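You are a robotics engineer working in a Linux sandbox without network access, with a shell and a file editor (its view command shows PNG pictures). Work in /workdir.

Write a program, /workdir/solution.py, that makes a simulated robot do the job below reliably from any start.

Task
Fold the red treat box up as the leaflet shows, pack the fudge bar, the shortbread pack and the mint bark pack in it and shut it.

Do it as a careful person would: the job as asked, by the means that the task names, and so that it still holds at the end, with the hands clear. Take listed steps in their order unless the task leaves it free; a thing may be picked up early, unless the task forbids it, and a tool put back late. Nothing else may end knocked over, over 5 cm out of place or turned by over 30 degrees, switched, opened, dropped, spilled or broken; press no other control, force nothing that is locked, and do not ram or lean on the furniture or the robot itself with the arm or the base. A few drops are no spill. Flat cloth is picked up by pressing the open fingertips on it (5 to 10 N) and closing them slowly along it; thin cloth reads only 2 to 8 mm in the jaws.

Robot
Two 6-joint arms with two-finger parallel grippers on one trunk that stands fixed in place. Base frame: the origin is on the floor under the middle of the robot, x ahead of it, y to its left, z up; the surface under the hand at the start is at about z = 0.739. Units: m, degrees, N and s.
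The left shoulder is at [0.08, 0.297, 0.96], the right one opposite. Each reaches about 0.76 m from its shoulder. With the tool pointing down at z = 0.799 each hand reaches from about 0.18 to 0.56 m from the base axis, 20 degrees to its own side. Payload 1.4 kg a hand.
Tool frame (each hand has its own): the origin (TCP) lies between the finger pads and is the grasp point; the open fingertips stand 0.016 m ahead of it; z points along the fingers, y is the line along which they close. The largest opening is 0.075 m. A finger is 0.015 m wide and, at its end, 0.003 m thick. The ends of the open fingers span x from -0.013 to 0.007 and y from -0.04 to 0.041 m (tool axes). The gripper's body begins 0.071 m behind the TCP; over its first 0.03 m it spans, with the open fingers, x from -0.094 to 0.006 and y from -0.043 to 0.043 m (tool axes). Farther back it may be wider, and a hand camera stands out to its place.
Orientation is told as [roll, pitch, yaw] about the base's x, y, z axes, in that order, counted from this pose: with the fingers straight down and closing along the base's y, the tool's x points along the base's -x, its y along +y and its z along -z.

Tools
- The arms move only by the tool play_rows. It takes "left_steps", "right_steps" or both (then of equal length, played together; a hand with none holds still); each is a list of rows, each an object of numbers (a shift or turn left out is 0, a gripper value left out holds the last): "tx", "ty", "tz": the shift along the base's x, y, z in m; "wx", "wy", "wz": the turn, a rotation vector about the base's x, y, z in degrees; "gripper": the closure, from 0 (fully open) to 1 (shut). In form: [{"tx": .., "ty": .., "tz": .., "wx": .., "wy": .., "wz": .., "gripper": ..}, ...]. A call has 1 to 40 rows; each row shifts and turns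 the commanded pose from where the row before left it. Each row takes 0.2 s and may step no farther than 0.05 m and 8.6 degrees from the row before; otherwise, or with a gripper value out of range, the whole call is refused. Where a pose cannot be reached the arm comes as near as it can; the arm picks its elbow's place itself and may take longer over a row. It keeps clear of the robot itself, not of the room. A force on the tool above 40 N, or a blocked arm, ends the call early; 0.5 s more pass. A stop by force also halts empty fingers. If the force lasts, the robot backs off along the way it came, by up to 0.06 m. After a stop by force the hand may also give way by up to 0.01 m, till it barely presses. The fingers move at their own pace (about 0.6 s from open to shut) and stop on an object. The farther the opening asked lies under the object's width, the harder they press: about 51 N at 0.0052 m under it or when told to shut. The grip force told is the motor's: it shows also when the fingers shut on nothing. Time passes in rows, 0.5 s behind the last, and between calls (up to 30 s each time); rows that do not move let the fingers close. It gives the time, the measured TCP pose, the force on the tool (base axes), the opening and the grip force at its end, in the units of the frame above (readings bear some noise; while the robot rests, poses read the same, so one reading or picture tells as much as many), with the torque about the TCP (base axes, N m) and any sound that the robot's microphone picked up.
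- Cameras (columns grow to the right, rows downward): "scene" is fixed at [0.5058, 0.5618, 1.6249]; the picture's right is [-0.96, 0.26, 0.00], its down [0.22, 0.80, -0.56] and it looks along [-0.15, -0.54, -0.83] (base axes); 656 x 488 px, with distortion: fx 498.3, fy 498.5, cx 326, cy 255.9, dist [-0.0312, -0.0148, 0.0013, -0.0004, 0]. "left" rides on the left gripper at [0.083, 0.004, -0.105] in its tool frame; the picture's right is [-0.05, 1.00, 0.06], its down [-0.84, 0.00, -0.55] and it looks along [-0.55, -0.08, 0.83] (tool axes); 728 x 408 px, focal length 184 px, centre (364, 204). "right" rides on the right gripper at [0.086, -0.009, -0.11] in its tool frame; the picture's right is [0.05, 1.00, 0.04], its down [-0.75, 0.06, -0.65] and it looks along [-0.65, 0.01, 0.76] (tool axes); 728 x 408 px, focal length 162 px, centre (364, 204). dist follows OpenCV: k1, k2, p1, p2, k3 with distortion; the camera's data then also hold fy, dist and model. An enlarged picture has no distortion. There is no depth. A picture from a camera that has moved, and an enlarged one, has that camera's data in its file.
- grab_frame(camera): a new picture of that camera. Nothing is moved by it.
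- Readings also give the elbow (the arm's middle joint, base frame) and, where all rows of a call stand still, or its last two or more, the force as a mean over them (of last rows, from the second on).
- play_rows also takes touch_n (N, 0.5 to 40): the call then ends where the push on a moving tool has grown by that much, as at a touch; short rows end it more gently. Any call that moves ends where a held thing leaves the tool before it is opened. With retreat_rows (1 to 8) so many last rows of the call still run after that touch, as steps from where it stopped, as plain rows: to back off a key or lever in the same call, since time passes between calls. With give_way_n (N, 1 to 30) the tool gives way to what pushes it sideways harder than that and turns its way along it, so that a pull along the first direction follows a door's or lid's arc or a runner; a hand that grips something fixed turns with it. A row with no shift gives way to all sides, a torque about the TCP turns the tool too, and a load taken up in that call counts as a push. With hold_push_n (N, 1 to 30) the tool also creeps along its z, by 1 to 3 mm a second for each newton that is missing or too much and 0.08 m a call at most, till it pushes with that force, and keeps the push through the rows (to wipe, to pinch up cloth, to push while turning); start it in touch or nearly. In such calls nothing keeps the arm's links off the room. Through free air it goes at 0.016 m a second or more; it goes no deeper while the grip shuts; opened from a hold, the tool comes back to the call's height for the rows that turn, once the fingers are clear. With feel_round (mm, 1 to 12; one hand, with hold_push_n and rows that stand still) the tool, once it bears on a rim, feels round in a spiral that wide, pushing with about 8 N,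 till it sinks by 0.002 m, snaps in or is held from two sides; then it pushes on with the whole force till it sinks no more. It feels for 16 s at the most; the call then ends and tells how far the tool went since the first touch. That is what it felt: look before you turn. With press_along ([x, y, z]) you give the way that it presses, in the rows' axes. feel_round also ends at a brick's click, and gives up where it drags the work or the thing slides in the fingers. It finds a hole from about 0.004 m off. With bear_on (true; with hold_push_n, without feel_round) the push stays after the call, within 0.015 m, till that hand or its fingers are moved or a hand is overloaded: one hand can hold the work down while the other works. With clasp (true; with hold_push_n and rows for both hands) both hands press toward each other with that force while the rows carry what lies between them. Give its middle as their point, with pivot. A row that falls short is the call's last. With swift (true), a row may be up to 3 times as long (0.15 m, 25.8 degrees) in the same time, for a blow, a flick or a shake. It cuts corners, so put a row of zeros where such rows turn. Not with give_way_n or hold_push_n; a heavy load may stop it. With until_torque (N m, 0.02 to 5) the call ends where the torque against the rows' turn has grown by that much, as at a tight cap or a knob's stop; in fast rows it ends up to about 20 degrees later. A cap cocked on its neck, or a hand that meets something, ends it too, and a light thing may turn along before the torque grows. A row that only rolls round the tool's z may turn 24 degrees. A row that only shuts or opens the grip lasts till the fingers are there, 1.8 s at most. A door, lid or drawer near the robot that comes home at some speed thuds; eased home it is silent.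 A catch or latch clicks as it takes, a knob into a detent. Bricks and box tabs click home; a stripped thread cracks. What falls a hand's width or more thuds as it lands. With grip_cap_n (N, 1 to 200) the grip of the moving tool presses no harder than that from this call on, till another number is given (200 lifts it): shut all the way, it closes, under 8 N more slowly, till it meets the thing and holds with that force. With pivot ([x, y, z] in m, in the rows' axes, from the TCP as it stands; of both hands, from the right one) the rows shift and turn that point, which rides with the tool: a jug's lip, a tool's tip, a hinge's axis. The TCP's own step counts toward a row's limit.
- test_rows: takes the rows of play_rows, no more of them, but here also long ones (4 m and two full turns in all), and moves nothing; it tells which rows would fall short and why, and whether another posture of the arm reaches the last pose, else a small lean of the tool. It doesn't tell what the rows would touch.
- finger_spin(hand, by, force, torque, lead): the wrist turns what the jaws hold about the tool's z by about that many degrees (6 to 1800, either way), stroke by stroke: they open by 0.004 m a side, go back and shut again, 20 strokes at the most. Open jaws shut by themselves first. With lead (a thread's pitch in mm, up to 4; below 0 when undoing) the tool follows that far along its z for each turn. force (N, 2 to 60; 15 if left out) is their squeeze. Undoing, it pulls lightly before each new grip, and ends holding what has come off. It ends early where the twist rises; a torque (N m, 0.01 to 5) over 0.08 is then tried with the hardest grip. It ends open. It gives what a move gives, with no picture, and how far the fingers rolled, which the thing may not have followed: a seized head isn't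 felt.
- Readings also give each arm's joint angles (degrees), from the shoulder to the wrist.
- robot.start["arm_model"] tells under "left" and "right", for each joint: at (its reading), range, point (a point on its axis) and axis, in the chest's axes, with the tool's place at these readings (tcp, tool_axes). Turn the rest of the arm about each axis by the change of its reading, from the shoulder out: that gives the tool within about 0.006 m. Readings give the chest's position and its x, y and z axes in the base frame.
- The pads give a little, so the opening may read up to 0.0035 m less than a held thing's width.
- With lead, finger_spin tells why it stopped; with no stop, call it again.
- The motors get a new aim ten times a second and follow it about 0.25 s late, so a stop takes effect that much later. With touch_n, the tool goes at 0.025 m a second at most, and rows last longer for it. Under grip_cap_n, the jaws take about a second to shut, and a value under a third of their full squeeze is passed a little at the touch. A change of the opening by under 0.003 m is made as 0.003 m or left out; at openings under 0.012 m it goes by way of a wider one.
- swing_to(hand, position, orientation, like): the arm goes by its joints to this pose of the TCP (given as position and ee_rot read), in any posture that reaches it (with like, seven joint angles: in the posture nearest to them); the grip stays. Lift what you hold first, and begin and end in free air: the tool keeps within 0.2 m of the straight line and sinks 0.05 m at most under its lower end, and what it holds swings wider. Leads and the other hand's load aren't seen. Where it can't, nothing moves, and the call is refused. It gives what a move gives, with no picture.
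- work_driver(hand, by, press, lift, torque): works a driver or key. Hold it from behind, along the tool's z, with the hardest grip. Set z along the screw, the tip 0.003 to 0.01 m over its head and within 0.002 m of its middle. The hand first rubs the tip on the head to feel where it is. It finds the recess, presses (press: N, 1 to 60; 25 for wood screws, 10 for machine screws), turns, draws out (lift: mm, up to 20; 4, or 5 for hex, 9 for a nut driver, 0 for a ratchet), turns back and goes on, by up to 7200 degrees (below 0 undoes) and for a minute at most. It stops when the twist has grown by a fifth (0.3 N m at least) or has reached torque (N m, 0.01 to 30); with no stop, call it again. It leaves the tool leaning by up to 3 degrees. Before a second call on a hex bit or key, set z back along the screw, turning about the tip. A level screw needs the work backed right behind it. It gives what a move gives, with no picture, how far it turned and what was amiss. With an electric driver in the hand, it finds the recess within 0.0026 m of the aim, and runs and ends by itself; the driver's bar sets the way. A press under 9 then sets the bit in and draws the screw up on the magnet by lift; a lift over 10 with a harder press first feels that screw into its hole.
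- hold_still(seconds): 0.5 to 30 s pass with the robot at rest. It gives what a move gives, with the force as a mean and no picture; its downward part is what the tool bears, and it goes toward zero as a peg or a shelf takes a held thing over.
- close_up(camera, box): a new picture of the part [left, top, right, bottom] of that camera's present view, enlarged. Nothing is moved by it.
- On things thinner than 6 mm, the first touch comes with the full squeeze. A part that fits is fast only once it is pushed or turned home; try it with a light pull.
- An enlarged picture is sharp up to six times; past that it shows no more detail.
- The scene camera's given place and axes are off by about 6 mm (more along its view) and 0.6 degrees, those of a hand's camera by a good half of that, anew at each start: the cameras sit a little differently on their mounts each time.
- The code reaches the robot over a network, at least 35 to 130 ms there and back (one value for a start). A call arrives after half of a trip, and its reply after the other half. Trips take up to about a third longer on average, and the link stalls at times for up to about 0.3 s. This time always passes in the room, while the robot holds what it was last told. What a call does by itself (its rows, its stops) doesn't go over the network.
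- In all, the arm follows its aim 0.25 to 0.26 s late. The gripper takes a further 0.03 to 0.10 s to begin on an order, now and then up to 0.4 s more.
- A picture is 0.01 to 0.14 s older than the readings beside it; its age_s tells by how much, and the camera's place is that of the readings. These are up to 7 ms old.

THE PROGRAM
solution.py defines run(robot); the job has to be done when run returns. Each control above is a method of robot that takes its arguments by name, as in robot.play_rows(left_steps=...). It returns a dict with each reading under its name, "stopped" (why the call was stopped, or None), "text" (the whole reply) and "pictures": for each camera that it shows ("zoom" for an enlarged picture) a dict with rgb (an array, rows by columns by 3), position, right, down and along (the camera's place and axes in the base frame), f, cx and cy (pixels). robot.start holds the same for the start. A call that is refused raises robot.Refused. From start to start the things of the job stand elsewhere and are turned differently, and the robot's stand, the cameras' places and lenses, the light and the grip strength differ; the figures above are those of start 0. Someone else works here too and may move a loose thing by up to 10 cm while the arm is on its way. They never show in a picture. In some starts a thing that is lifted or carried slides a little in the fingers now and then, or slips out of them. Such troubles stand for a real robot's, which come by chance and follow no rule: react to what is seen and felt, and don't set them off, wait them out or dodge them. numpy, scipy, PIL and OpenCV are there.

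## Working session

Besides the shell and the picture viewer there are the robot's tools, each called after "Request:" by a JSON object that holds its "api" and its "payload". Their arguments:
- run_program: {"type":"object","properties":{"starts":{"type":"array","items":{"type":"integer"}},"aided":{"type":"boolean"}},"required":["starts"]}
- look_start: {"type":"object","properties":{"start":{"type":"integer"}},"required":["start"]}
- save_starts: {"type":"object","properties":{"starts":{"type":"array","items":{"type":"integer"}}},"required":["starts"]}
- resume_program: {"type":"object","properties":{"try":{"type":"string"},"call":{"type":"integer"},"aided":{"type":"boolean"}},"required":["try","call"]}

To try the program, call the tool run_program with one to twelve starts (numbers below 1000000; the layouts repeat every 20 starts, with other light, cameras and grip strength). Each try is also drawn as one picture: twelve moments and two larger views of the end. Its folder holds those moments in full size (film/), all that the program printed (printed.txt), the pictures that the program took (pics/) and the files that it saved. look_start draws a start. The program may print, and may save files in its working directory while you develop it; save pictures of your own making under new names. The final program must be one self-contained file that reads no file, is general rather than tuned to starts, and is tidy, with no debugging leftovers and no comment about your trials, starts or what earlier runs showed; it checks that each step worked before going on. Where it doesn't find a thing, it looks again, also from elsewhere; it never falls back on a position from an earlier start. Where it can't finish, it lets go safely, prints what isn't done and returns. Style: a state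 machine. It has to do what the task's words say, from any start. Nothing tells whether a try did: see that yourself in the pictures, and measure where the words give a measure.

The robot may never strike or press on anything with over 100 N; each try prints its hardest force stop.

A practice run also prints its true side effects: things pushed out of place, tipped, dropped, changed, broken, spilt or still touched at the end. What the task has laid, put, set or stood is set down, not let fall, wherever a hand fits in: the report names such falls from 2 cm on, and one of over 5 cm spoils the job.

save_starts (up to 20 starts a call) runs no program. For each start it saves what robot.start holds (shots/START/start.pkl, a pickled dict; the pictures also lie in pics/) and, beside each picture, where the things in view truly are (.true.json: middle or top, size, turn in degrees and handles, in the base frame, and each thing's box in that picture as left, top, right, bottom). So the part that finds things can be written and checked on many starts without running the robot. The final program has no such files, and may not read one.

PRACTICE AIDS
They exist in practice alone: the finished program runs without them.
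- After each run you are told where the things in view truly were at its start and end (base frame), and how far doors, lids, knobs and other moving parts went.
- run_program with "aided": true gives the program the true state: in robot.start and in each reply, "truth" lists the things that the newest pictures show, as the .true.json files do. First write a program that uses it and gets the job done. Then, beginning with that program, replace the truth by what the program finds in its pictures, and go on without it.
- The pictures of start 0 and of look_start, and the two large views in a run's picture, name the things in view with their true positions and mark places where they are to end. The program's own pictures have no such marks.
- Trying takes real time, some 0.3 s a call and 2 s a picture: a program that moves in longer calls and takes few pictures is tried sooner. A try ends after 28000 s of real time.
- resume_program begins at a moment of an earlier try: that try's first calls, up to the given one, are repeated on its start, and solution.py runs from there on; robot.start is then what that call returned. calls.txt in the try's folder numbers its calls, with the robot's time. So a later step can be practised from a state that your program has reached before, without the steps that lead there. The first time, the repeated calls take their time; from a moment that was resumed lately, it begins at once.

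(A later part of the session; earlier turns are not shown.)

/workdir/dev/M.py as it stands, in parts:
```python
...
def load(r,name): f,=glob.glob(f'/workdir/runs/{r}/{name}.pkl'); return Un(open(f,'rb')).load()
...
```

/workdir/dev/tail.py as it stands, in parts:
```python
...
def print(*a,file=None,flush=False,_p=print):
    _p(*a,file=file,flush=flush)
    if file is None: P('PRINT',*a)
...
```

```bash
cd /workdir && sed -n 401,790p src/i_steps.py; cat dev/tail.py
```

```text
    return Role(keys, across([0, 1, 0], (0, 15, -15)), np.tile([0, 1, 1], 2), ('lid', 'flap', 'wing+', 'wing-'), 60, stroke)


class Stand(Step):
    """Pushes the back wall upright, and the lid a little beyond, while the other hand holds the floor down."""

    def __init__(self, bench):
        super().__init__(bench, 'raise the back wall', {'back': 38, 'lid': 8})

    def done(self):
        return self.tried > 0 and self.angle('back') + self.angle('lid') > 30

    def plan(self, scene):
        back, lid = scene.angles['back'], scene.angles['lid']
        up = [lid_key(back, lid, off=35, up=10), lid_key(back, lid, off=14)]
        for total, push in zip(np.linspace(back + lid + 5, 118, 8), [0.7] * 7 + [1.4]):
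            up.append(lid_key(min(total - lid, 90), max(lid, total - 90), push=push))
        down = [lid_key(80, 15), lid_key(55, 12), lid_key(35, 10), lid_key(22, 5, off=10), lid_key(22, 5, off=35, up=10)]
        return self.bench.planner.duet(scene, [lid_role(up + down, (up, down))], FLOOR_HOLDS)

    def act(self, work, holder):
        bench, (up, down) = self.bench, work.role.stroke
        hold_floor(bench, holder)
        bench.approach(work)
        self.tried += 1
        bench.do(work, *up[1:])
        bench.do(work, *down)
        bench.tracker.expect(self.outcome)
        leave_floor(bench, holder)

    def doubts(self):
        return [{'back': (5, 85), 'lid': (-5, 35)}]


class Shut(Step):
    """One hand pushes the lid over; an upright finger of the other steers its flap in like a shoehorn."""
    tries = 4
    AJAR = 69

    def __init__(self, bench):
        super().__init__(bench, 'shut the lid', {'back': 88, 'lid': 92, 'flap': 88})

    def done(self):
        return self.angle('back') > 80 and self.angle('back') + self.angle('lid') > 175 and self.angle('flap') > 45

    def horn(self, v, height=59, push=0.0, lean=12, speed=0.03):
        return Key((0, v, height), 0, (0, push, 0), turn([1, 0, 0], lean), angles={'back': 88, 'lid': self.AJAR}, speed=speed)

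    @staticmethod
    def straddle(lid, push, forward=0.0, away=0):
        """One finger on the lid, and the other one behind the back wall, so that the box cannot slide away."""
        key = lid_key(90, lid, 117 - 0.18 * lid, push, off=-2.3, speed=0.05 if away else 0.02)
        return key._replace(at=key.at + [0, away / 3, away], opening=75, force=key.force + [0, -forward, 0],
                            turned=turn([1, 0, 0], lid - 100), other=(0, 1, 0))

    def plan(self, scene):
        back, lid, tuck = scene.angles['back'], scene.angles['lid'], 0.075 * (100 - scene.angles['flap'])
        if lid < 28:
            path = (back, lid, 20), (back + 8, lid, 22), (65, lid + 3, 26), (85, lid + 8, 30), (90, lid + 18, 30), (90, 56, 24), (90, 62, 50)
        else:
            path = (back, lid, 135), (back + 8, lid, 135), (back / 2 + 49, lid, 135), (90, lid + 4, 135)
        over = [lid_key(*path[0], off=35, up=10), lid_key(*path[0], off=14)]
        over += [lid_key(*values, push=0.55 + values[2] / 150) for values in (*path[1:], (90, self.AJAR - 2, 102))]
        over += [over[-1]._replace(opening=75, other=(0, 1, 0), speed=0.025), self.straddle(self.AJAR, 1.3)]
        stop = [self.horn(-135, 60, lean=45), self.horn(-98, 34, lean=45)]
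        sweep = [self.horn(-135, 62, lean=20, speed=0.06), self.horn(-125, lean=4, speed=0.06), self.horn(-100, push=tuck / 3, lean=4),
                 self.horn(-88, 61, 0.8 * tuck, lean=8), self.horn(-80, push=tuck), self.horn(-81, 55, 0.9 * tuck)]
        pusher = lid_role(over + over[-1:] * 5 + [self.straddle(90, 8)], over)
        horn = Role(stop[:1] + stop[1:] * (len(over) - 1) + sweep, across([0, 1, 0], (0, -15)),
                    np.tile([0, 1], 2), ('flap', 'lid'), 80, (stop, sweep))
        return self.bench.planner.duet(scene, [pusher._replace(touches=(*pusher.touches, 'back'))], [horn], together=True)

    def act(self, work, horn):
        bench, over, (stop, sweep) = self.bench, work.role.stroke, horn.role.stroke
        bench.approach(horn)
        bench.do(horn, stop[1], settle=1)
        bench.reach(work)
        self.tried += 1
        bench.do(work, *over[1:], settle=2)
        bench.do(horn, stop[0], sweep[0])
        if any(self.tuck(work, horn, sweep) for _ in range(3)):
            bench.do_together((work, self.straddle(84, 4)), (horn, self.horn(-82, 70)), rest=2)
            bench.do_together((work, self.straddle(88, 5.5)), (horn, self.horn(-110, 100)))
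            bench.tracker.expect(self.outcome)
            bench.park(horn.hand)
            bench.do(work, self.straddle(91, 16, 2), rest=2)
            bench.do(work, self.straddle(90, 0), self.straddle(90, 0, away=60))
        else:
            bench.do(work, *over[::-1])
            bench.tracker.expect({'back': 50, 'lid': 40})
        bench.park(work.hand)

    def tuck(self, work, horn, sweep):
        """Sweeps the flap's edge over the front wall; it is in if the lid then yields to a light push."""
        bench = self.bench
        bench.do(horn, sweep[1], settle=2)
        bench.tracker.expect({'back': 90, 'lid': self.AJAR})
        bench.look([horn.hand])
        for key in sweep[2:]:
            forward = 0.8 * key.force[1]
            bench.do_together((work, self.straddle(self.AJAR, 1.3 + 0.3 * forward, forward)), (horn, key), rest=2)
            bench.rig.settle(work.hand, 0.003, tries=2)
            bench.rig.settle(horn.hand, 0.002, tries=2)
        for lid, push in ((74, 3), (78, 4.5), (82, 5.5), (85, 6 + self.tried / 2)):
            bench.do(work, self.straddle(lid, push, forward), rest=2)
        if bench.arms[work.hand].miss(work.attitude[1, 1] * np.array([0, -0.04, 0]))[2] < 0.006:
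            return True
        bench.do(work, self.straddle(self.AJAR - 2, 1, forward), settle=2)
        bench.do_together((work, self.straddle(self.AJAR, 1.3)), (horn, sweep[0]))
        return False

    def doubts(self):
        return [{'back': (33, 93), 'lid': (2, 97)}, {'flap': (0, 100)}]


class PackStep(Step):
    """A step that moves a pack."""

    def __init__(self, bench, title, name):
        super().__init__(bench, title)
        self.name = name

    def prepare(self):
        if self.name not in self.bench.packs:
            self.bench.seek_pack(self.name)

    def sight(self, work):
        """Takes the hand over the pack and looks: its shift (box frame, mm) and turn from where it was thought to be."""
        bench = self.bench
        bench.reach(work)
        planned = bench.packs.pop(self.name)
        if not bench.spot_pack(self.name, work.hand, planned[:3, 3]):
            raise Trouble(f'the {self.name} is not where it was')
        shift = (bench.packs[self.name] - planned)[:3, 3] @ bench.tracker.box[:3, :3] * [1, 1, 0] / MM
        twist = (heading(bench.packs[self.name]) - heading(planned) + 90) % 180 - 90
        if np.linalg.norm(shift) > min(12 + 8 * self.troubles, 25) or abs(twist) > 5:
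            raise Outdated
        self.tried += 1
        del bench.packs[self.name]
        return shift, twist

    def doubts(self):
        return None


class Hook(PackStep):
    """Draws a pack that lies too far out for the jaws nearer, with the shut fingers behind one of its ends."""
    optional = True
    ATTITUDES = attitudes((0, 15, 28, 38, 45, 50, 54))

    def __init__(self, bench, name):
        super().__init__(bench, f'draw the {name} nearer', name)

    def done(self):
        return self.tried > 0

    def plan(self, scene):
        T, rest, roles = inverse(scene.box) @ scene.packs[self.name], scene.without(self.name), []
        to_arm = min((apply(inverse(scene.box), arm.chain.root) - T[:3, 3] for arm in self.bench.arms.values()), key=np.linalg.norm)
        to_arm = unit(to_arm * [1, 1, 0])
        ways = np.c_[to_arm, np.cross(UP, to_arm), UP] @ self.ATTITUDES
        ways = ways[overhang(ways, to_arm) < 62]
        pull = T[:3, 1] * np.sign(T[:3, 1] @ to_arm)
        spine = apply(scene.box @ pose(None, 0.11 * pull) @ T, PACK_SPINE), PACK_HALF[1]
        way = 110 if min(scene.room.clearance(spine), scene.room.inset(spine[0]).min()) > 0 else 60
        for along in (33, -33):
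            at = T[:3, 3] / MM * [1, 1, 0] + along * T[:3, 0] - 21 * pull - 11 * to_arm
            keys = [Key(at + drawn * pull + height * UP, force=push * (pull - UP), speed=0.04) for drawn, height, push in (
                (0, 70, 0), (-10, 25, 0), (-10, 6, 0), (0, 6, 0.6), (way, 6, 0.6), (way - 12, 8, 0), (way - 12, 75, 0))]
            cost = np.maximum(overhang(ways, to_arm), 0) / 10 + 3 * (1 + ways[:, 2, 2]) + (33 - along * T[:3, 0] @ to_arm) / 10
            roles.append(Role(keys, ways, cost))
        return self.bench.planner.solo(rest, sorted(roles, key=lambda role: role.cost.min()))

    def act(self, work):
        bench, (shift, _) = self.bench, self.sight(work)
        keys = [key._replace(at=key.at + shift) for key in work.role.keys]
        bench.do(work, *keys[1:3], settle=2)
        bench.do(work, *keys[3:5], rest=1)
        bench.do(work, *keys[5:])
        bench.spot_pack(self.name, work.hand, bench.arms[work.hand].tip_pose()[:3, 3])

    def remedy(self, agenda):
        return []


class Carry(PackStep):
    """Takes a pack across its width, gently, and sets it down at one of the places that goals() offers."""
    tries = 6
    WIDTH = 41
    GRASPS = (0, 0),

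    def key(self, at, height, opening=WIDTH, turned=np.eye(3), speed=0.06):
        return Key((*at[:2], height), opening, turned=turned, speed=speed, squeeze=opening * (opening == self.WIDTH), contact=(0, 0, -7))

    def plan(self, scene):
        T, rest = inverse(scene.box) @ self.bench.packs[self.name], scene.without(self.name)
        leans, roles = np.array([0, 10, -10, 20, -20, 30, -30, -40, -44, -48]), []
        for skew, shift in self.GRASPS:
            at, held = T[:3, 3] / MM + shift * T[:3, 0], T[:3, :3] @ turn(UP, skew)
            pick = Role([self.key(at, 75, 72), self.key(at, 10, 72 if skew else 64), self.key(at, 10), self.key(at, 85)],
                        across(held[:, 1], leans), np.tile(np.abs(leans) / 20, 2) + abs(skew) / 10 + (shift / 14) ** 2)
            hands = [hand for hand in HANDS if self.bench.planner.parts(rest, hand, pick)]
            for goal, cost in self.goals(scene, hands) if hands and len(roles) < 100 else ():
                for half_turn in (0, 180):
                    turned = goal[:3, :3] @ turn(UP, half_turn) @ held.T
                    to = goal[:3, 3] / MM + shift * turned @ T[:3, 0]
                    put = [self.key(to, height, opening, turned, speed) for height, opening, speed in (
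                        (85, self.WIDTH, 0.06), (23, self.WIDTH, 0.06), (10 + to[2], self.WIDTH, 0.02), (10 + to[2], 47, 0.02), (92, 47, 0.06))]
                    roles.append(Role(pick.keys + put, pick.attitudes, pick.cost + cost, ('back ear+', 'back ear-'), 60, held))
        return self.bench.planner.solo(rest, sorted(roles, key=lambda role: role.cost.min()))

    def act(self, work):
        bench, arm, (shift, twist) = self.bench, self.bench.arms[work.hand], self.sight(work)
        keys = [key._replace(at=key.at + shift, turned=turn(UP, twist)) for key in work.role.keys[:4]] + work.role.keys[4:]
        bench.do(work, keys[1], settle=2)
        bench.do(work, keys[2], grip_cap_n=5, rest=8)
        self.check_grip(arm)
        bench.carried[work.hand] = keys[2].stop(bench.tracker.box, work.attitude).pose
        bench.do(work, keys[3], carrying=True, rest=1)
        self.check_grip(arm)
        corners = np.array(list(itertools.product((-0.042, 0, 0.042), (-0.01, 0.01), [0]))) @ work.role.stroke.T @ work.attitude
        above = arm.joints_for(keys[4].stop(bench.tracker.box, work.attitude).pose)[0]
        route = bench.planner.route(bench.scene, work.hand, above, arm.opening, corners - [0, 0, 0.007])
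        bench.rig.swing(work.hand, route, 0.0, carrying=True)
        self.arrive(work)
        self.check_grip(arm)
        bench.do(work, keys[4], keys[5], settle=2, carrying=True)
        bench.do(work, keys[6], rest=1)
        del bench.carried[work.hand]
        arm.jaws = arm.opening + 0.007
        bench.do(work, keys[7]._replace(opening=arm.jaws / MM), grip_cap_n=200, rest=2)
        bench.do(work, keys[8]._replace(opening=arm.jaws / MM))
        bench.spot_pack(self.name, work.hand, arm.tip_pose()[:3, 3], 0.08)

    def check_grip(self, arm):
        if not 0.03 < arm.opening < 0.056:
            raise Trouble(f'the {self.name} is not in the jaws')

    def arrive(self, work):
        """Makes sure of the place before the pack is lowered."""

    def doubts(self):
        return None


class Pack(Carry):
    SLOTS = 58, 8, -42

    def __init__(self, bench, name):
        super().__init__(bench, f'pack the {name}', name)

    def place(self):
        return (inverse(self.bench.tracker.box) @ self.bench.packs[self.name])[:2, 3] / MM

    def done(self):
        return self.name in self.bench.packs and np.abs(self.place()).max() < 75

    def finish(self):
        self.bench.stowed.append(self.place())
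        del self.bench.packs[self.name]

    def goals(self, scene, hands):
        slot = max(self.SLOTS, key=lambda v: min([math.dist((0, v), other) for other in self.bench.stowed] + [40]))
        return [(pose(None, np.array([0, slot, 2]) * MM), 0.0)]

    def arrive(self, work):
        self.bench.look([work.hand])

    def remedy(self, agenda):
        if self.remedies == 2:
            return rearrangement(self.bench, [self, agenda[-1]])
        return [SetAside(self.bench, self.name, footprint(self.bench.scene))]


class SetAside(Carry):
    """Moves a pack to a free and handy place on the table, clear of the given points."""
    optional = True
    GRASPS = sorted(itertools.product((0, 10, -10, 20, -20), (0, 18, -18, 30, -30)), key=lambda grasp: np.abs(grasp).sum())

    def __init__(self, bench, name, needed):
        super().__init__(bench, f'move the {name} aside', name)
        self.needed = KDTree(needed[:, :2])
        self.origin = bench.packs[name][:3, 3]

    def done(self):
        T = self.bench.packs.get(self.name)
        return self.tried > 0 and T is not None and np.linalg.norm(T[:3, 3] - self.origin) > 0.01 and pack_gap(T, self.needed) > 0.015

    def goals(self, scene, hands):
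        room, goals = scene.room, []
        spots = Room.cells(room.level)[ndimage.distance_transform_edt(room.bare) * Room.CELL > 0.08]
        for hand in hands:
            ways = spots - self.bench.arms[hand].chain.root
            radius, azimuth = np.hypot(ways[:, 0], ways[:, 1]), np.arctan2(ways[:, 1], ways[:, 0])
            places = pose(spin(2, azimuth), spots)
            gaps = [pack_gap(places, self.needed)] + [pack_gap(places, KDTree(apply(T, PACK_SPINE)[:, :2])) - PACK_HALF[1]
                                                      for T in scene.without(self.name).packs.values()]
            costs = (shortfall(np.min(gaps, axis=0) - 0.025, 0.025) + 30 * np.maximum(np.abs(radius - 0.4) - 0.07, 0)
                     + shortfall(1.2 - np.abs(azimuth), 0.6) + 6 * np.linalg.norm(spots - self.origin, axis=1))
            for _ in range(8):
                if np.isfinite(costs).any():
                    best = costs.argmin()
                    goals.append((inverse(scene.box) @ places[best] @ pose(None, UP * 2 * MM), costs[best]))
                    costs[np.linalg.norm(spots - spots[best], axis=1) < 0.04] = np.inf
        return goals

    def remedy(self, agenda):
        return [Hook(self.bench, self.name)]


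class Drag(Step):
    """Takes the box by a raised side wall to where both hands can work on it."""
    optional = True

    def __init__(self, bench, goal):
        super().__init__(bench, 'move the box into reach')
        self.goal = goal

    def done(self):
        miss = gap(self.bench.tracker.box, self.goal)
        return self.tried > 1 or self.tried > 0 and np.linalg.norm(miss[:2]) < 0.015 and abs(miss[5]) < 0.07

    def plan(self, scene):
        whole = inverse(scene.box) @ self.goal

        def key(name, v, share, reach, opening, lift=0):
            T = blend(np.eye(4), whole, share)
            at = apply(T @ poses[name], np.array([side_of(name) * (86.5 + reach), v, 0]) * MM) / MM
            return Key(at + UP * lift, opening, turned=T[:3, :3])
        roles, poses = [], panel_poses(scene.angles)
        for v, name in itertools.product((60, 10, -45), raised_sides(scene)):
            wall = poses[name][:3, :3]
            keys = [key(name, v, 0, 75, 30), key(name, v, 0, 28, 30), key(name, v, 0, 28, 0),
                    *(key(name, v, share, 28, 0, 3) for share in np.linspace(0, 1, 4)),
                    key(name, v, 1, 28, 0), key(name, v, 1, 28, 30), key(name, v, 1, 75, 30)]
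            roles.append(Role(keys, across(wall[:, 2], (0, 15, -15, 30, -30, -45), -side_of(name) * wall[:, 0]),
                              np.tile([0, 0.5, 0.5, 1.5, 1.5, 3], 2) + (60 - v) / 70, tuple(PANELS)))
        return self.bench.planner.solo(scene, roles)

    def act(self, work):
        bench, keys = self.bench, work.role.keys
        bench.approach(work)
        self.tried += 1
        bench.do(work, keys[1], settle=1)
        bench.do(work, keys[2], grip_cap_n=200, rest=2)
        if bench.arms[work.hand].opening < 0.0008:
            raise Trouble('the side wall is not in the jaws')
        bench.do(work, *keys[3:-2])
        bench.do(work, *keys[-2:])
        bench.tracker.box = self.goal

    def doubts(self):
        return []

    def remedy(self, agenda):
        return []


class Shove(Drag):
    """Pushes the blank along with both fingertips on the slope of a side wall that has only begun to rise."""

    def done(self):
        return self.tried > 1 or np.linalg.norm(gap(self.bench.tracker.box, self.goal)[:2]) < 0.035

    def plan(self, scene):
        way = (inverse(scene.box) @ self.goal)[0, 3] / MM
        sign = np.sign(way)
        foot, force = sign * 88, np.array([2.5 * sign, 0, -3])
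        keys = [Key((foot, 70, 70), 75), Key((foot, 70, 9), 75), Key((foot, 70, 3), 75, force * UP),
                Key((foot + 10 * sign, 70, 3), 75, force, speed=0.02), Key((foot + way, 70, 3), 75, force, speed=0.04),
                Key((foot + way, 70, 3), 75), Key((foot + way, 70, 70), 75)]
        return self.bench.planner.solo(scene, [Role(keys, across([0, 1, 0], (0, 15, -15)), np.tile([0, 1, 1], 2), tuple(PANELS))])

    def act(self, work):
        bench, keys = self.bench, work.role.keys
        bench.approach(work)
        self.tried += 1
        bench.do(work, keys[1], settle=2)
        bench.do(work, *keys[2:5])
        bench.do(work, *keys[5:])
        bench.tracker.box = self.goal

    def doubts(self):
        return [{name: (0, 60)} for name in raised_sides(self.bench.scene, 10)]


import pickle, io, time, base64, zlib, traceback
OUT=open('out.txt','w')
def P(*a): print(' '.join(' '.join(str(x).split()) for x in a),file=OUT,flush=True)
def I(v): return '('+' '.join('%d'%round(k) for k in v)+')'
TN={'front wall':'front','wall top':'top','inner wall':'inner','back wall':'back','lid':'lid','lid flap':'flap'}
for a_,s_ in (('right','+'),('left','-')):
    TN.update({a_+' side':'side'+s_,a_+' front ear':'front ear'+s_,a_+' back ear':'back ear'+s_,a_+' lid wing':'wing'+s_})
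def short(n): return ''.join(w[0] for w in n.split())+n[-1]*(n[-1] in '+-') if ' ' in n else n
def boxs(T): return I(np.r_[T[:2,3]*1000,heading(T)])
def tag(s): return type(s).__name__+':'+short(getattr(s,'name','_'))
class Spy:
    def __init__(s,robot): s.r=robot; s.start=robot.start; s.Refused=robot.Refused; s.n=0; s.angles={}; s.seen=[]; s.box=None; s.packs={}; s.tilt=0; s.time=0; s.shown={}; s.take(robot.start)
    def __getattr__(s,name):
        def call(**k):
            s.n+=1; r=getattr(s.r,name)(**k); s.take(r); return r
        return call
    def take(s,r):
        T={t['name']:t for t in r.get('truth') or []}; s.seen=[]; s.time=r.get('time',s.time)
        for n,t in T.items():
            if n[14:] in TN: s.angles[TN[n[14:]]]=t['now']; s.seen.append(TN[n[14:]])
            if n in PACK_HUES: s.packs[n]=pose(turn(UP,t['yaw']),t['centre'])
        if 'red treat box' in T: t=T['red treat box']; s.box=pose(turn(UP,t['yaw']),t['centre']); s.tilt=t['tilt']
    def news(s):
        o=[]
        if s.box is not None and (s.shown.get('box') is None or np.abs(gap(s.box,s.shown['box'])*[1,1,1,.1,.1,.1]).max()>0.0019): s.shown['box']=s.box; o.append('B'+boxs(s.box))
        if s.tilt: o.append(f'tilt{s.tilt}')
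        for k,v in s.angles.items():
            if abs(v-s.shown.get(k,0))>2.4: o.append(f"{short(k)}={v:.0f}"); s.shown[k]=v
        return o
class Pk(pickle.Pickler):
    def persistent_id(s,o):
        if isinstance(o,Spy): return 'SPY'
        if isinstance(o,type) and globals().get(o.__name__) is o and o.__module__==Rig.__module__: return o.__name__
class Un(pickle.Unpickler):
    def persistent_load(s,n): return globals()[n]
Room.__getstate__=lambda s:(s.level,np.float16(s.heights),s.edges,s.bare)
Room.__setstate__=lambda s,v:s.__init__(v[0],np.float64(v[1]),*v[2:])
def dump(o,name):
    with open(name,'wb') as f: Pk(f).dump(o)
def slim(S):
    out=[]
    for s in S:
        c=Sight.__new__(Sight); c.__dict__={k:v for k,v in s.__dict__.items() if k!='cover'}; c.rgb=cv2.imencode('.jpg',s.rgb,[1,97,cv2.IMWRITE_JPEG_SAMPLING_FACTOR,cv2.IMWRITE_JPEG_SAMPLING_FACTOR_444])[1]; c.free=s.free.astype(bool); out.append(c)
    return out
def wrap(cls,name):
    def deco(f):
        old=getattr(cls,name); setattr(cls,name,lambda *a,**k:f(old,*a,**k))
    return deco
@wrap(Tracker,'observe')
def _(old,T,sights,doubts=(),**k):
    dump((T,slim(sights),doubts,k,SPY.box,SPY.angles),'look%03d.pkl'%SPY.n); t=time.process_time()
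    fit=old(T,sights,doubts,**k); A=T.angles; D=[n for d in doubts for n in d]
    off=[f"{short(n)}~{A[n]:.0f}/{SPY.angles.get(n,0):.0f}"+'?'*(n not in SPY.seen)+'*'*bool(fit and not fit.shows(n)) for n in A if n in D or n in SPY.seen and abs(A[n]-SPY.angles[n])>4]
    P('  look',SPY.n,''.join(s.camera[0] for s in sights),*['%.2f'%f.share for f in T.fits],boxs(T.box),*off,'%.0fs'%(time.process_time()-t)); del T.fits; return fit
@wrap(Bench,'note_pack')
def _(old,b,name,sights,*a):
    if len(sights)<4: dump((name,slim(sights),a,b.level,b.tracker.box,SPY.box,SPY.packs),'pack%03d.pkl'%SPY.n)
    r=old(b,name,sights,*a); o=[]
    if r and name in SPY.packs: E=inverse(b.tracker.box@inverse(SPY.box)@SPY.packs[name])@b.packs[name]; o=['err',boxs(E),'true',boxs(SPY.packs[name])]
    P('  pack',SPY.n,short(name),'%.2f'%b.match,boxs(b.packs[name]) if r else '-',*o); return r
def say(b,hands):
    B=b.tracker.box; o=[]
    for h in hands:
        a=b.arms[h]; o+=[h[0].upper()+I(apply(inverse(B),a.tip_pose()[:3,3])*1000),'e'+I(B[:3,:3].T@gap(a.tip_pose(a.aim),a.tip_pose())[:3]*1000),'F'+I(B[:3,:3].T@a.force)]+['o%.0f/%.0f'%(a.opening*1000,b.rig.reply[h+'_gripper_force'])]*int(0.001<a.opening<0.073)
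    P('do',SPY.n,*o,*SPY.news())
@wrap(Bench,'do')
def _(old,b,part,*a,**k):
    try: old(b,part,*a,**k)
    finally: say(b,[part.hand])
@wrap(Bench,'do_together')
def _(old,b,*a,**k):
    try: old(b,*a,**k)
    finally: say(b,[p.hand for p,_ in a])
def print(*a,file=None,flush=False,_p=print):
    _p(*a,file=file,flush=flush)
    if file is None: P('PRINT',*a)
def run(robot):
    global SPY
    SPY=Spy(robot)
    if 'RES' in globals():
        job=Job.__new__(Job); job.__dict__,left,SPY.n=Un(io.BytesIO(zlib.decompress(base64.b85decode(RES)))).load()
        job.bench.planner.shunned=[]; old_mark(job.bench); job.__dict__.setdefault('weighed',{None,Drag} if job.__dict__.get('placed') else {None}); job.agenda=leaflet(job.bench)[-left:]; state=job.choose
    else: job=Job(SPY); state=job.survey
    b=job.bench; b.overview.rgb=None; last=None
    if 'main' in globals(): state=main(job) or state
    while state:
        n=state.__name__; b.planner.why=[]; t=time.process_time()
        if n=='act':
            P('ACT',SPY.n,'t%d'%SPY.time,tag(job.agenda[0]),*[f'{p.hand[0].upper()}{I(p.role.keys[-1].at)}z{I(p.attitude[:,2]*100)}x{I(p.attitude[:,0]*100)}{p.merit:.0f}' for p in job.parts])
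        if n=='plan' and job.agenda[0] is not last:
            last=job.agenda[0]; b.rig.reply={}; left=sum(not s.optional for s in job.agenda)
            dump(({**job.__dict__,'agenda':None,'parts':[]},left,SPY.n),'mark%03d.pkl'%SPY.n); P('MARK',SPY.n,tag(last))
            if globals().get('UNTIL','@') in tag(last): return
        try:
            state=state()
            if n=='survey': dump((slim(b.__dict__.pop('kept')),b.scene,SPY.box,SPY.packs),'survey.pkl')
            if n=='plan' and state!=job.act: P('  why',b.planner.why[-4:])
            if n=='rearrange': P('RE',*[tag(s)+(boxs(s.goal) if isinstance(s,Drag) else '') for s in job.agenda if s.optional],'%ds'%(time.process_time()-t))
        except (Trouble, robot.Refused) as trouble:
            print(f'Setback in {n}: {trouble}.'); state=None if n=='leave' else job.recover
        except Exception:
            P('CRASH',traceback.format_exc()[-900:]); return
    P('END',SPY.n,'t%d'%SPY.time,*[f'{short(k)}={v:.0f}' for k,v in SPY.angles.items()])
def old_mark(b):
    if 'stowed' not in b.__dict__:
        b.stowed=[]
        for n,T in list(b.packs.items()):
            p=(inverse(b.tracker.box)@T)[:2,3]/MM
            if abs(p).max()<75: b.stowed.append(p); del b.packs[n]
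```

```bash
cd /workdir && ls shots | tr '\n' ' '; ls shots/0 shots/0/pics; python3 - <<'E'
import json,glob,collections
for d in sorted(glob.glob('shots/*'),key=lambda s:int(s.split('/')[1])):
    T={}
    for f in glob.glob(d+'/**/*.true.json',recursive=True):
        j=json.load(open(f)); j=j if isinstance(j,list) else j.get('things',j)
        for t in j: T[t['name']]=t
    if d.endswith('/0'): print([ (k,v) for k,v in T.items() if 'fudge' in k or 'leaflet' in k])
    print(d[6:],[(n[:2],t.get('tilt'),[round(x*1000) for x in t['size']]) for n,t in T.items() if n in('fudge bar','shortbread pack','mint bark pack')][:3:2],end=' | ')
E
awk 'length>120' src/*.py | grep -v DEV | wc -l;  awk 'length>130' src/*.py | grep -v DEV | wc -l; ls runs/088_start11 | head -20 | tr '\n' ' '; du -sh runs; df -h . | tail -1
```

```text
0 1 10 11 12 13 14 15 16 17 18 19 2 20 21 22 23 24 25 26 27 28 29 3 30 31 32 33 34 35 36 37 38 39 4 5 6 7 8 9 shots/0:
pics
start.pkl

shots/0/pics:
000_left.json
000_left.png
000_left.true.json
000_right.json
000_right.png
000_right.true.json
000_scene.json
000_scene.png
000_scene.true.json
[('fudge bar', {'name': 'fudge bar', 'centre': [0.417, 0.298, 0.749], 'size': [0.098, 0.039, 0.02], 'yaw': -160.0, 'tilt': 0, 'foot_top_z': [0.739, 0.759], 'box': [379, 141, 412, 199]})]
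0 [('fu', 0, [98, 39, 20]), ('mi', 0, [100, 40, 20])] | 1 [('fu', 0, [95, 38, 20]), ('mi', 0, [102, 41, 19])] | 2 [('fu', 0, [99, 40, 20]), ('mi', 0, [96, 38, 19])] | 3 [('fu', 0, [108, 43, 21]), ('mi', 0, [106, 42, 19])] | 4 [('fu', 0, [101, 40, 20]), ('mi', 0, [100, 40, 19])] | 5 [('fu', 0, [97, 39, 22]), ('mi', 0, [94, 38, 21])] | 6 [('fu', 0, [105, 42, 20]), ('mi', 0, [96, 38, 21])] | 7 [('fu', 0, [100, 40, 21]), ('mi', 0, [104, 41, 20])] | 8 [('fu', 0, [96, 39, 21]), ('mi', 0, [99, 40, 21])] | 9 [('fu', 0, [99, 39, 19]), ('mi', 0, [93, 37, 20])] | 10 [('fu', 0, [101, 41, 21]), ('mi', 0, [94, 38, 19])] | 11 [('fu', 0, [107, 43, 21]), ('mi', 0, [94, 38, 19])] | 12 [('fu', 0, [94, 38, 21]), ('mi', 0, [105, 42, 19])] | 13 [('fu', 0, [97, 39, 19]), ('mi', 0, [96, 39, 19])] | 14 [('fu', 0, [100, 40, 20]), ('mi', 0, [103, 41, 20])] | 15 [('fu', 0, [106, 42, 21]), ('mi', 0, [98, 39, 21])] | 16 [('fu', 0, [96, 39, 19]), ('mi', 0, [100, 40, 19])] | 17 [('fu', 0, [95, 38, 20]), ('mi', 0, [101, 40, 19])] | 18 [('fu', 0, [97, 39, 22]), ('mi', 0, [101, 40, 21])] | 19 [('fu', 0, [103, 41, 20]), ('mi', 0, [94, 38, 21])] | 20 [('fu', 0, [98, 39, 20]), ('mi', 0, [100, 40, 20])] | 21 [('fu', 0, [95, 38, 20]), ('mi', 0, [102, 41, 19])] | 22 [('fu', 0, [99, 40, 20]), ('mi', 0, [96, 38, 19])] | 23 [('fu', 0, [108, 43, 21]), ('mi', 0, [106, 42, 19])] | 24 [('fu', 0, [101, 40, 20]), ('mi', 0, [100, 40, 19])] | 25 [('fu', 0, [97, 39, 22]), ('mi', 0, [94, 38, 21])] | 26 [('fu', 0, [105, 42, 20]), ('mi', 0, [96, 38, 21])] | 27 [('fu', 0, [100, 40, 21]), ('mi', 0, [104, 41, 20])] | 28 [('fu', 0, [96, 39, 21]), ('mi', 0, [99, 40, 21])] | 29 [('fu', 0, [99, 39, 19]), ('mi', 0, [93, 37, 20])] | 30 [('fu', 0, [101, 41, 21]), ('mi', 0, [94, 38, 19])] | 31 [('fu', 0, [107, 43, 21]), ('mi', 0, [94, 38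, 19])] | 32 [('fu', 0, [94, 38, 21]), ('mi', 0, [105, 42, 19])] | 33 [('fu', 0, [97, 39, 19]), ('mi', 0, [96, 39, 19])] | 34 [('fu', 0, [100, 40, 20]), ('mi', 0, [103, 41, 20])] | 35 [('fu', 0, [106, 42, 21]), ('mi', 0, [98, 39, 21])] | 36 [('fu', 0, [96, 39, 19]), ('mi', 0, [100, 40, 19])] | 37 [('fu', 0, [95, 38, 20]), ('mi', 0, [101, 40, 19])] | 38 [('fu', 0, [97, 39, 22]), ('mi', 0, [101, 40, 21])] | 39 [('fu', 0, [103, 41, 20]), ('mi', 0, [94, 38, 21])] | 58
14
calls.txt film film.png look000.pkl look007.pkl look014.pkl look021.pkl look028.pkl look034.pkl look038.pkl look042.pkl look046.pkl look050.pkl look054.pkl look060.pkl look064.pkl look068.pkl look072.pkl look076.pkl look080.pkl 3.5G	runs
/dev/vda        252G  5.5G   76G   7% /
```

```bash
cd /workdir && python3 - <<'E'
import json,glob,cv2,numpy as np
tiles=[]
for s in (1,2,3,5,8,13,24,27,31):
    j=json.load(open(f'shots/{s}/pics/000_scene.true.json')); j=j if isinstance(j,list) else j['things']
    L=[t for t in j if 'leaflet' in t['name'] or 'sheet' in t['name'] or 'card' in t['name']]
    if s==1: print([t['name'] for t in j if 'red treat' not in t['name']])
    im=cv2.imread(f'shots/{s}/pics/000_scene.png')
    tiles.append(im)
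cv2.imwrite('dev/a.png',np.vstack([np.hstack(tiles[i:i+2]) for i in (0,2)]))
E
```

```text
['fudge bar', 'shortbread pack', 'mint bark pack']
```

View /workdir/dev/a.png

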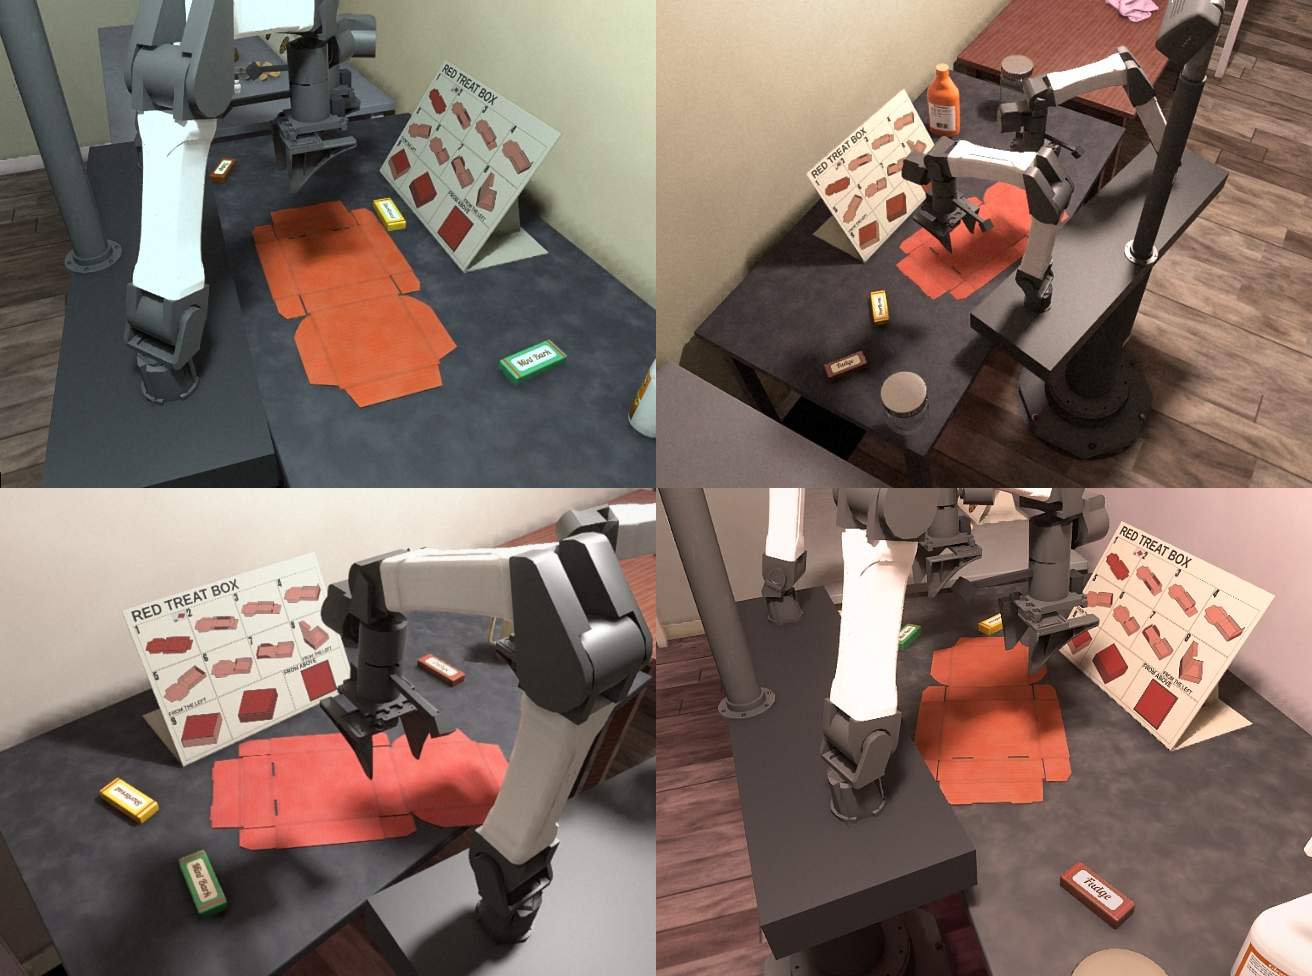

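```bash
cd /workdir && cat > dev/final.py <<'E'
"""final.py : build the tidy solution.py"""
import glob,ast,re,sys
def build(d='/workdir/src'):
    return ''.join(l for f in sorted(glob.glob(d+'/*.py')) for l in open(f) if '# DEV' not in l)
if __name__=='__main__':
    s=build(); t=ast.parse(s)
    names={n.name for n in ast.walk(t) if isinstance(n,(ast.FunctionDef,ast.ClassDef))}|{n.id for n in ast.walk(t) if isinstance(n,ast.Name)}|{n.attr for n in ast.walk(t) if isinstance(n,ast.Attribute) and isinstance(n.ctx,ast.Store)}|{n.arg for n in ast.walk(t) if isinstance(n,ast.arg)}|{a.asname or a.name for n in ast.walk(t) if isinstance(n,(ast.Import,ast.ImportFrom)) for a in n.names}
    used={n.id for n in ast.walk(t) if isinstance(n,ast.Name) and isinstance(n.ctx,ast.Load)}|{n.attr for n in ast.walk(t) if isinstance(n,ast.Attribute) and isinstance(n.ctx,ast.Load)}
    print('unused',sorted(names-used))
    import builtins,symtable
    def glob_(tab):
        for x in tab.get_symbols():
            if x.is_global() and x.is_referenced(): yield x.get_name()
        for c in tab.get_children(): yield from glob_(c)
    G={}; exec(compile(s,'s','exec'),G)
    print('undefined',{n for n in glob_(symtable.symtable(s,'s','exec')) if n not in G and not hasattr(builtins,n)})
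    open('/workdir/solution.py','w').write(s); print(len(s),s.count('\n'),'long',sum(len(l)>120 for l in s.split('\n')))
E
python3 dev/final.py; cat dev/ed.py; grep -n '.\{121,\}' src/*.py | grep -v DEV | sed 's/^src\/\(.\)_[a-z]*.py/\1/'
```

```text
unused ['_']
undefined {'crease', 'u'}
122107 2475 long 58
def edit(name,*pairs):
    import glob
    p,=glob.glob(f'/workdir/src/{name}*.py') if '/' not in name else [name]; s=open(p).read()
    for a,b in zip(pairs[::2],pairs[1::2]):
        if '…' in a:
            h,t=a.split('…'); assert s.count(h)==1,(s.count(h),h); i=s.index(h); j=s.index(t,i+len(h))+len(t); s=s[:i]+b+s[j:]
        else:
            assert s.count(a)==1,(s.count(a),a); s=s.replace(a,b)
    open(p,'w').write(s)
d:38:                seconds = max(seconds, np.linalg.norm(way[:3]) / stop.speed, np.linalg.norm(way[3:]) * 0.12 / stop.speed,
d:48:                    tracks[hand].append((q, A.opening + s * (stop.opening - A.opening), A.push + s * (stop.push - A.push)))
d:66:            arm.read(self.robot.swing_to(hand=hand, position=arm.commanded[:3, 3].tolist(), orientation=attitude.tolist()))
d:89:                parts = math.ceil(max(max(np.linalg.norm(w[:3]) / 0.049, np.linalg.norm(w[3:]) / 8.5, 1) for w in ways.values()))
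e:176:        cost = cost + sum(0.5 + 2 * np.isclose(R, part.attitude).all(axis=(1, 2)) for part in self.shunned if part.hand == hand)
e:185:            whole, lower, upper = (arm_spheres(arm, q, key.opening * MM, bare, stop.pose) for bare in (0, 15, role.depth))
e:192:                                                scene.pack_clearance(whole) - 0.002, scene.room.clearance(whole) - 0.003])
e:245:        """How far joint angles keep an arm, and the points of a load in its fingertip frame, from each kind of thing."""
e:250:            spheres = np.concatenate([centres, apply(arm.tip_pose(q), load)], axis=-2), np.r_[radii, [0.012] * len(load)]
e:271:                routes = routes[(self.clearances(scene, hand, ways, opening, load) >= wanted).all(axis=(1, 2, 3))][:kept]
f:215:        chosen = np.flatnonzero(chosen & sight.shows(pixels) & sight.inside(pixels, 6) & (np.linalg.norm(across, axis=1) > 0.25))
f:224:        chosen, points, pixels, across, way, size, slopes = (a[strong] for a in (chosen, points, pixels, across, way, size, slopes))
f:241:        best = (np.minimum(match, 0.6 + 0.1 * match) - 0.5 * (offsets / ranges[:, None]) ** 2)[:, 1:-1].argmax(axis=1) + 1
f:243:        offset = offsets[best] + np.clip((after - before) / np.maximum(4 * (2 * peak - before - after), 1e-6), -0.7, 0.7)
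g:99:    feet = ndimage.binary_opening(solid[..., 0] & (shown[..., 0] > 0) & ~ours & (inset.min(axis=-1) > 0.02), np.ones((3, 3)))
g:116:        templates.append(np.dstack([rim - 0.6 * label - 0.4 * round_about, 0.5 * (label - round_about)]).astype(np.float32))
g:137:    colour, label = (np.array([cv2.matchTemplate(features[..., n], template[..., n], cv2.TM_CCORR) for template in templates])
h:126:        places = polar(arm, *random.uniform([0.22, -85, self.level + 0.07], [0.58, 50, self.level + 0.22], (count, 3)).T)
h:144:        attitude = turn(UP, azimuth * arm.chain.side) @ turn([0, 1, 0], -15) @ turn(UP, roll * arm.chain.side) @ TOOL_DOWN
h:158:            places = np.array([self.lookout(hand, azimuth, radius) for azimuth in (48, 32, 64, 80) for radius in (0.3, 0.22)])
i:93:                keys = [pinch.key(62, tilt=5), pinch.key(press=pinch.PRESS), pinch.key(pull=pinch.pull, press=pinch.PRESS),
i:95:                roles.append(Role(keys, attitudes, cost + abs(shift) / 50 + 1.5 * less, (self.name, 'top', 'front ear+', 'front ear-'), 70, pinch))
i:154:        self.bench.do(work, *[pinch.strut(tilt, 2.5) for tilt in np.linspace(pinch.level, pinch.tilt, 7)[1:]], grip_cap_n=200)
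i:175:                 across([1, 0, 0], (0, 15, -15, 30, -30, -45)), np.tile([0, 0.5, 0.5, 2, 2, 4], 2) + cost + 2 * (abs(v) < 30),
i:217:        return Key(apply(T, at) / MM + UP * up, force=T[:3, 2] * push, angles={self.name: angle if now is None else now}, speed=0.05)
i:251:            self.down = [self.key(edge + [0, -25, 25], raised, bent, -36), self.key([0, edge[1] - 10, 0], raised, bent, -36)]
i:263:            (110, 31, -102, -22, (0, -4)), (130, 32, -96, -14, (0, -3)), (145, 38, -94, -6, (-1, -4))) if values[0] > bent - 10]
i:276:        return Key(np.add(at, [self.sign * 50, 0, 0]), opening, (0, *force), turn([-1, 0, 0], tilt) @ turn([0, -self.sign, 0], lean),
i:312:        holds = [role for held, free in (('side+', 'side-'), ('side-', 'side+')) if angles[free] > min(84, angles[held] - 1)
i:401:    return Role(keys, across([0, 1, 0], (0, 15, -15)), np.tile([0, 1, 1], 2), ('lid', 'flap', 'wing+', 'wing-'), 60, stroke)
i:418:        down = [lid_key(80, 15), lid_key(55, 12), lid_key(35, 10), lid_key(22, 5, off=10), lid_key(22, 5, off=35, up=10)]
i:447:        return Key((0, v, height), 0, (0, push, 0), turn([1, 0, 0], lean), angles={'back': 88, 'lid': self.AJAR}, speed=speed)
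i:459:            path = (back, lid, 20), (back + 8, lid, 22), (65, lid + 3, 26), (85, lid + 8, 30), (90, lid + 18, 30), (90, 56, 24), (90, 62, 50)
i:466:        sweep = [self.horn(-135, 62, lean=20, speed=0.06), self.horn(-125, lean=4, speed=0.06), self.horn(-100, push=tuck / 3, lean=4),
i:471:        return self.bench.planner.duet(scene, [pusher._replace(touches=(*pusher.touches, 'back'))], [horn], together=True)
i:528:        """Takes the hand over the pack and looks: its shift (box frame, mm) and turn from where it was thought to be."""
i:559:        to_arm = min((apply(inverse(scene.box), arm.chain.root) - T[:3, 3] for arm in self.bench.arms.values()), key=np.linalg.norm)
i:568:            keys = [Key(at + drawn * pull + height * UP, force=push * (pull - UP), speed=0.04) for drawn, height, push in (
i:570:            cost = np.maximum(overhang(ways, to_arm), 0) / 10 + 3 * (1 + ways[:, 2, 2]) + (33 - along * T[:3, 0] @ to_arm) / 10
i:593:        return Key((*at[:2], height), opening, turned=turned, speed=speed, squeeze=opening * (opening == self.WIDTH), contact=(0, 0, -7))
i:600:            pick = Role([self.key(at, 75, 72), self.key(at, 10, 72 if skew else 64), self.key(at, 10), self.key(at, 85)],
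i:608:                        (85, self.WIDTH, 0.06), (23, self.WIDTH, 0.06), (10 + to[2], self.WIDTH, 0.02), (10 + to[2], 47, 0.02), (92, 47, 0.06))]
i:609:                    roles.append(Role(pick.keys + put, pick.attitudes, pick.cost + cost, ('back ear+', 'back ear-'), 60, held))
i:614:        keys = [key._replace(at=key.at + shift, turned=turn(UP, twist)) for key in work.role.keys[:4]] + work.role.keys[4:]
i:621:        corners = np.array(list(itertools.product((-0.042, 0, 0.042), (-0.01, 0.01), [0]))) @ work.role.stroke.T @ work.attitude
i:678:    GRASPS = sorted(itertools.product((0, 10, -10, 20, -20), (0, 18, -18, 30, -30)), key=lambda grasp: np.abs(grasp).sum())
i:687:        return self.tried > 0 and T is not None and np.linalg.norm(T[:3, 3] - self.origin) > 0.01 and pack_gap(T, self.needed) > 0.015
i:696:            gaps = [pack_gap(places, self.needed)] + [pack_gap(places, KDTree(apply(T, PACK_SPINE)[:, :2])) - PACK_HALF[1]
i:772:        return self.bench.planner.solo(scene, [Role(keys, across([0, 1, 0], (0, 15, -15)), np.tile([0, 1, 1], 2), tuple(PANELS))])
j:32:                low += [apply(key.stop(scene.box, part.attitude).pose, hand_spheres(key.opening * MM)[0]) for key in part.role.keys]
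j:47:        return [scene.box @ pose(None, [side_of(name) * way, 0, 0]) for name in raised_sides(scene, 15) for way in (0.09, 0.06)]
j:49:    offsets = np.array(list(itertools.product(np.arange(-2, 5) * 0.013, np.arange(-7, 8) * 0.025, np.arange(-3, 4) * 6)))
j:60:        swept = np.concatenate([apply(blend(scene.box, goal, s) @ inverse(scene.box), footprint(scene)) for s in np.linspace(0, 1, 12)])
j:61:        if scene._replace(box=goal).supports([(40, 0, 0), (-40, 0, 0), (0, 110, 0)]) and scene.room.clearance((swept, 0)) > least:
j:74:            asides = [SetAside(bench, name, needed) for name, T in bench.packs.items() if pack_gap(T, KDTree(needed[:, :2])) < 0.015]
j:77:            if sum(option[0] == len(steps) for option in options) >= 4 or sum(option[0] + 1 for option in options) > 300:
j:86:    sides = [Fold(bench, 'fold a side wall up', 'side' + mark, (86.5 * sign, 0, 90 - 90 * sign), 49, (0, 28, -28, 55, -55), 94, 88, 35)
j:94:            *(Fold(bench, 'fold a lid wing up', 'wing' + mark, (82.2 * sign, 240, 90 - 90 * sign), 40.6, (0, 22, -22), 100, 90)
```

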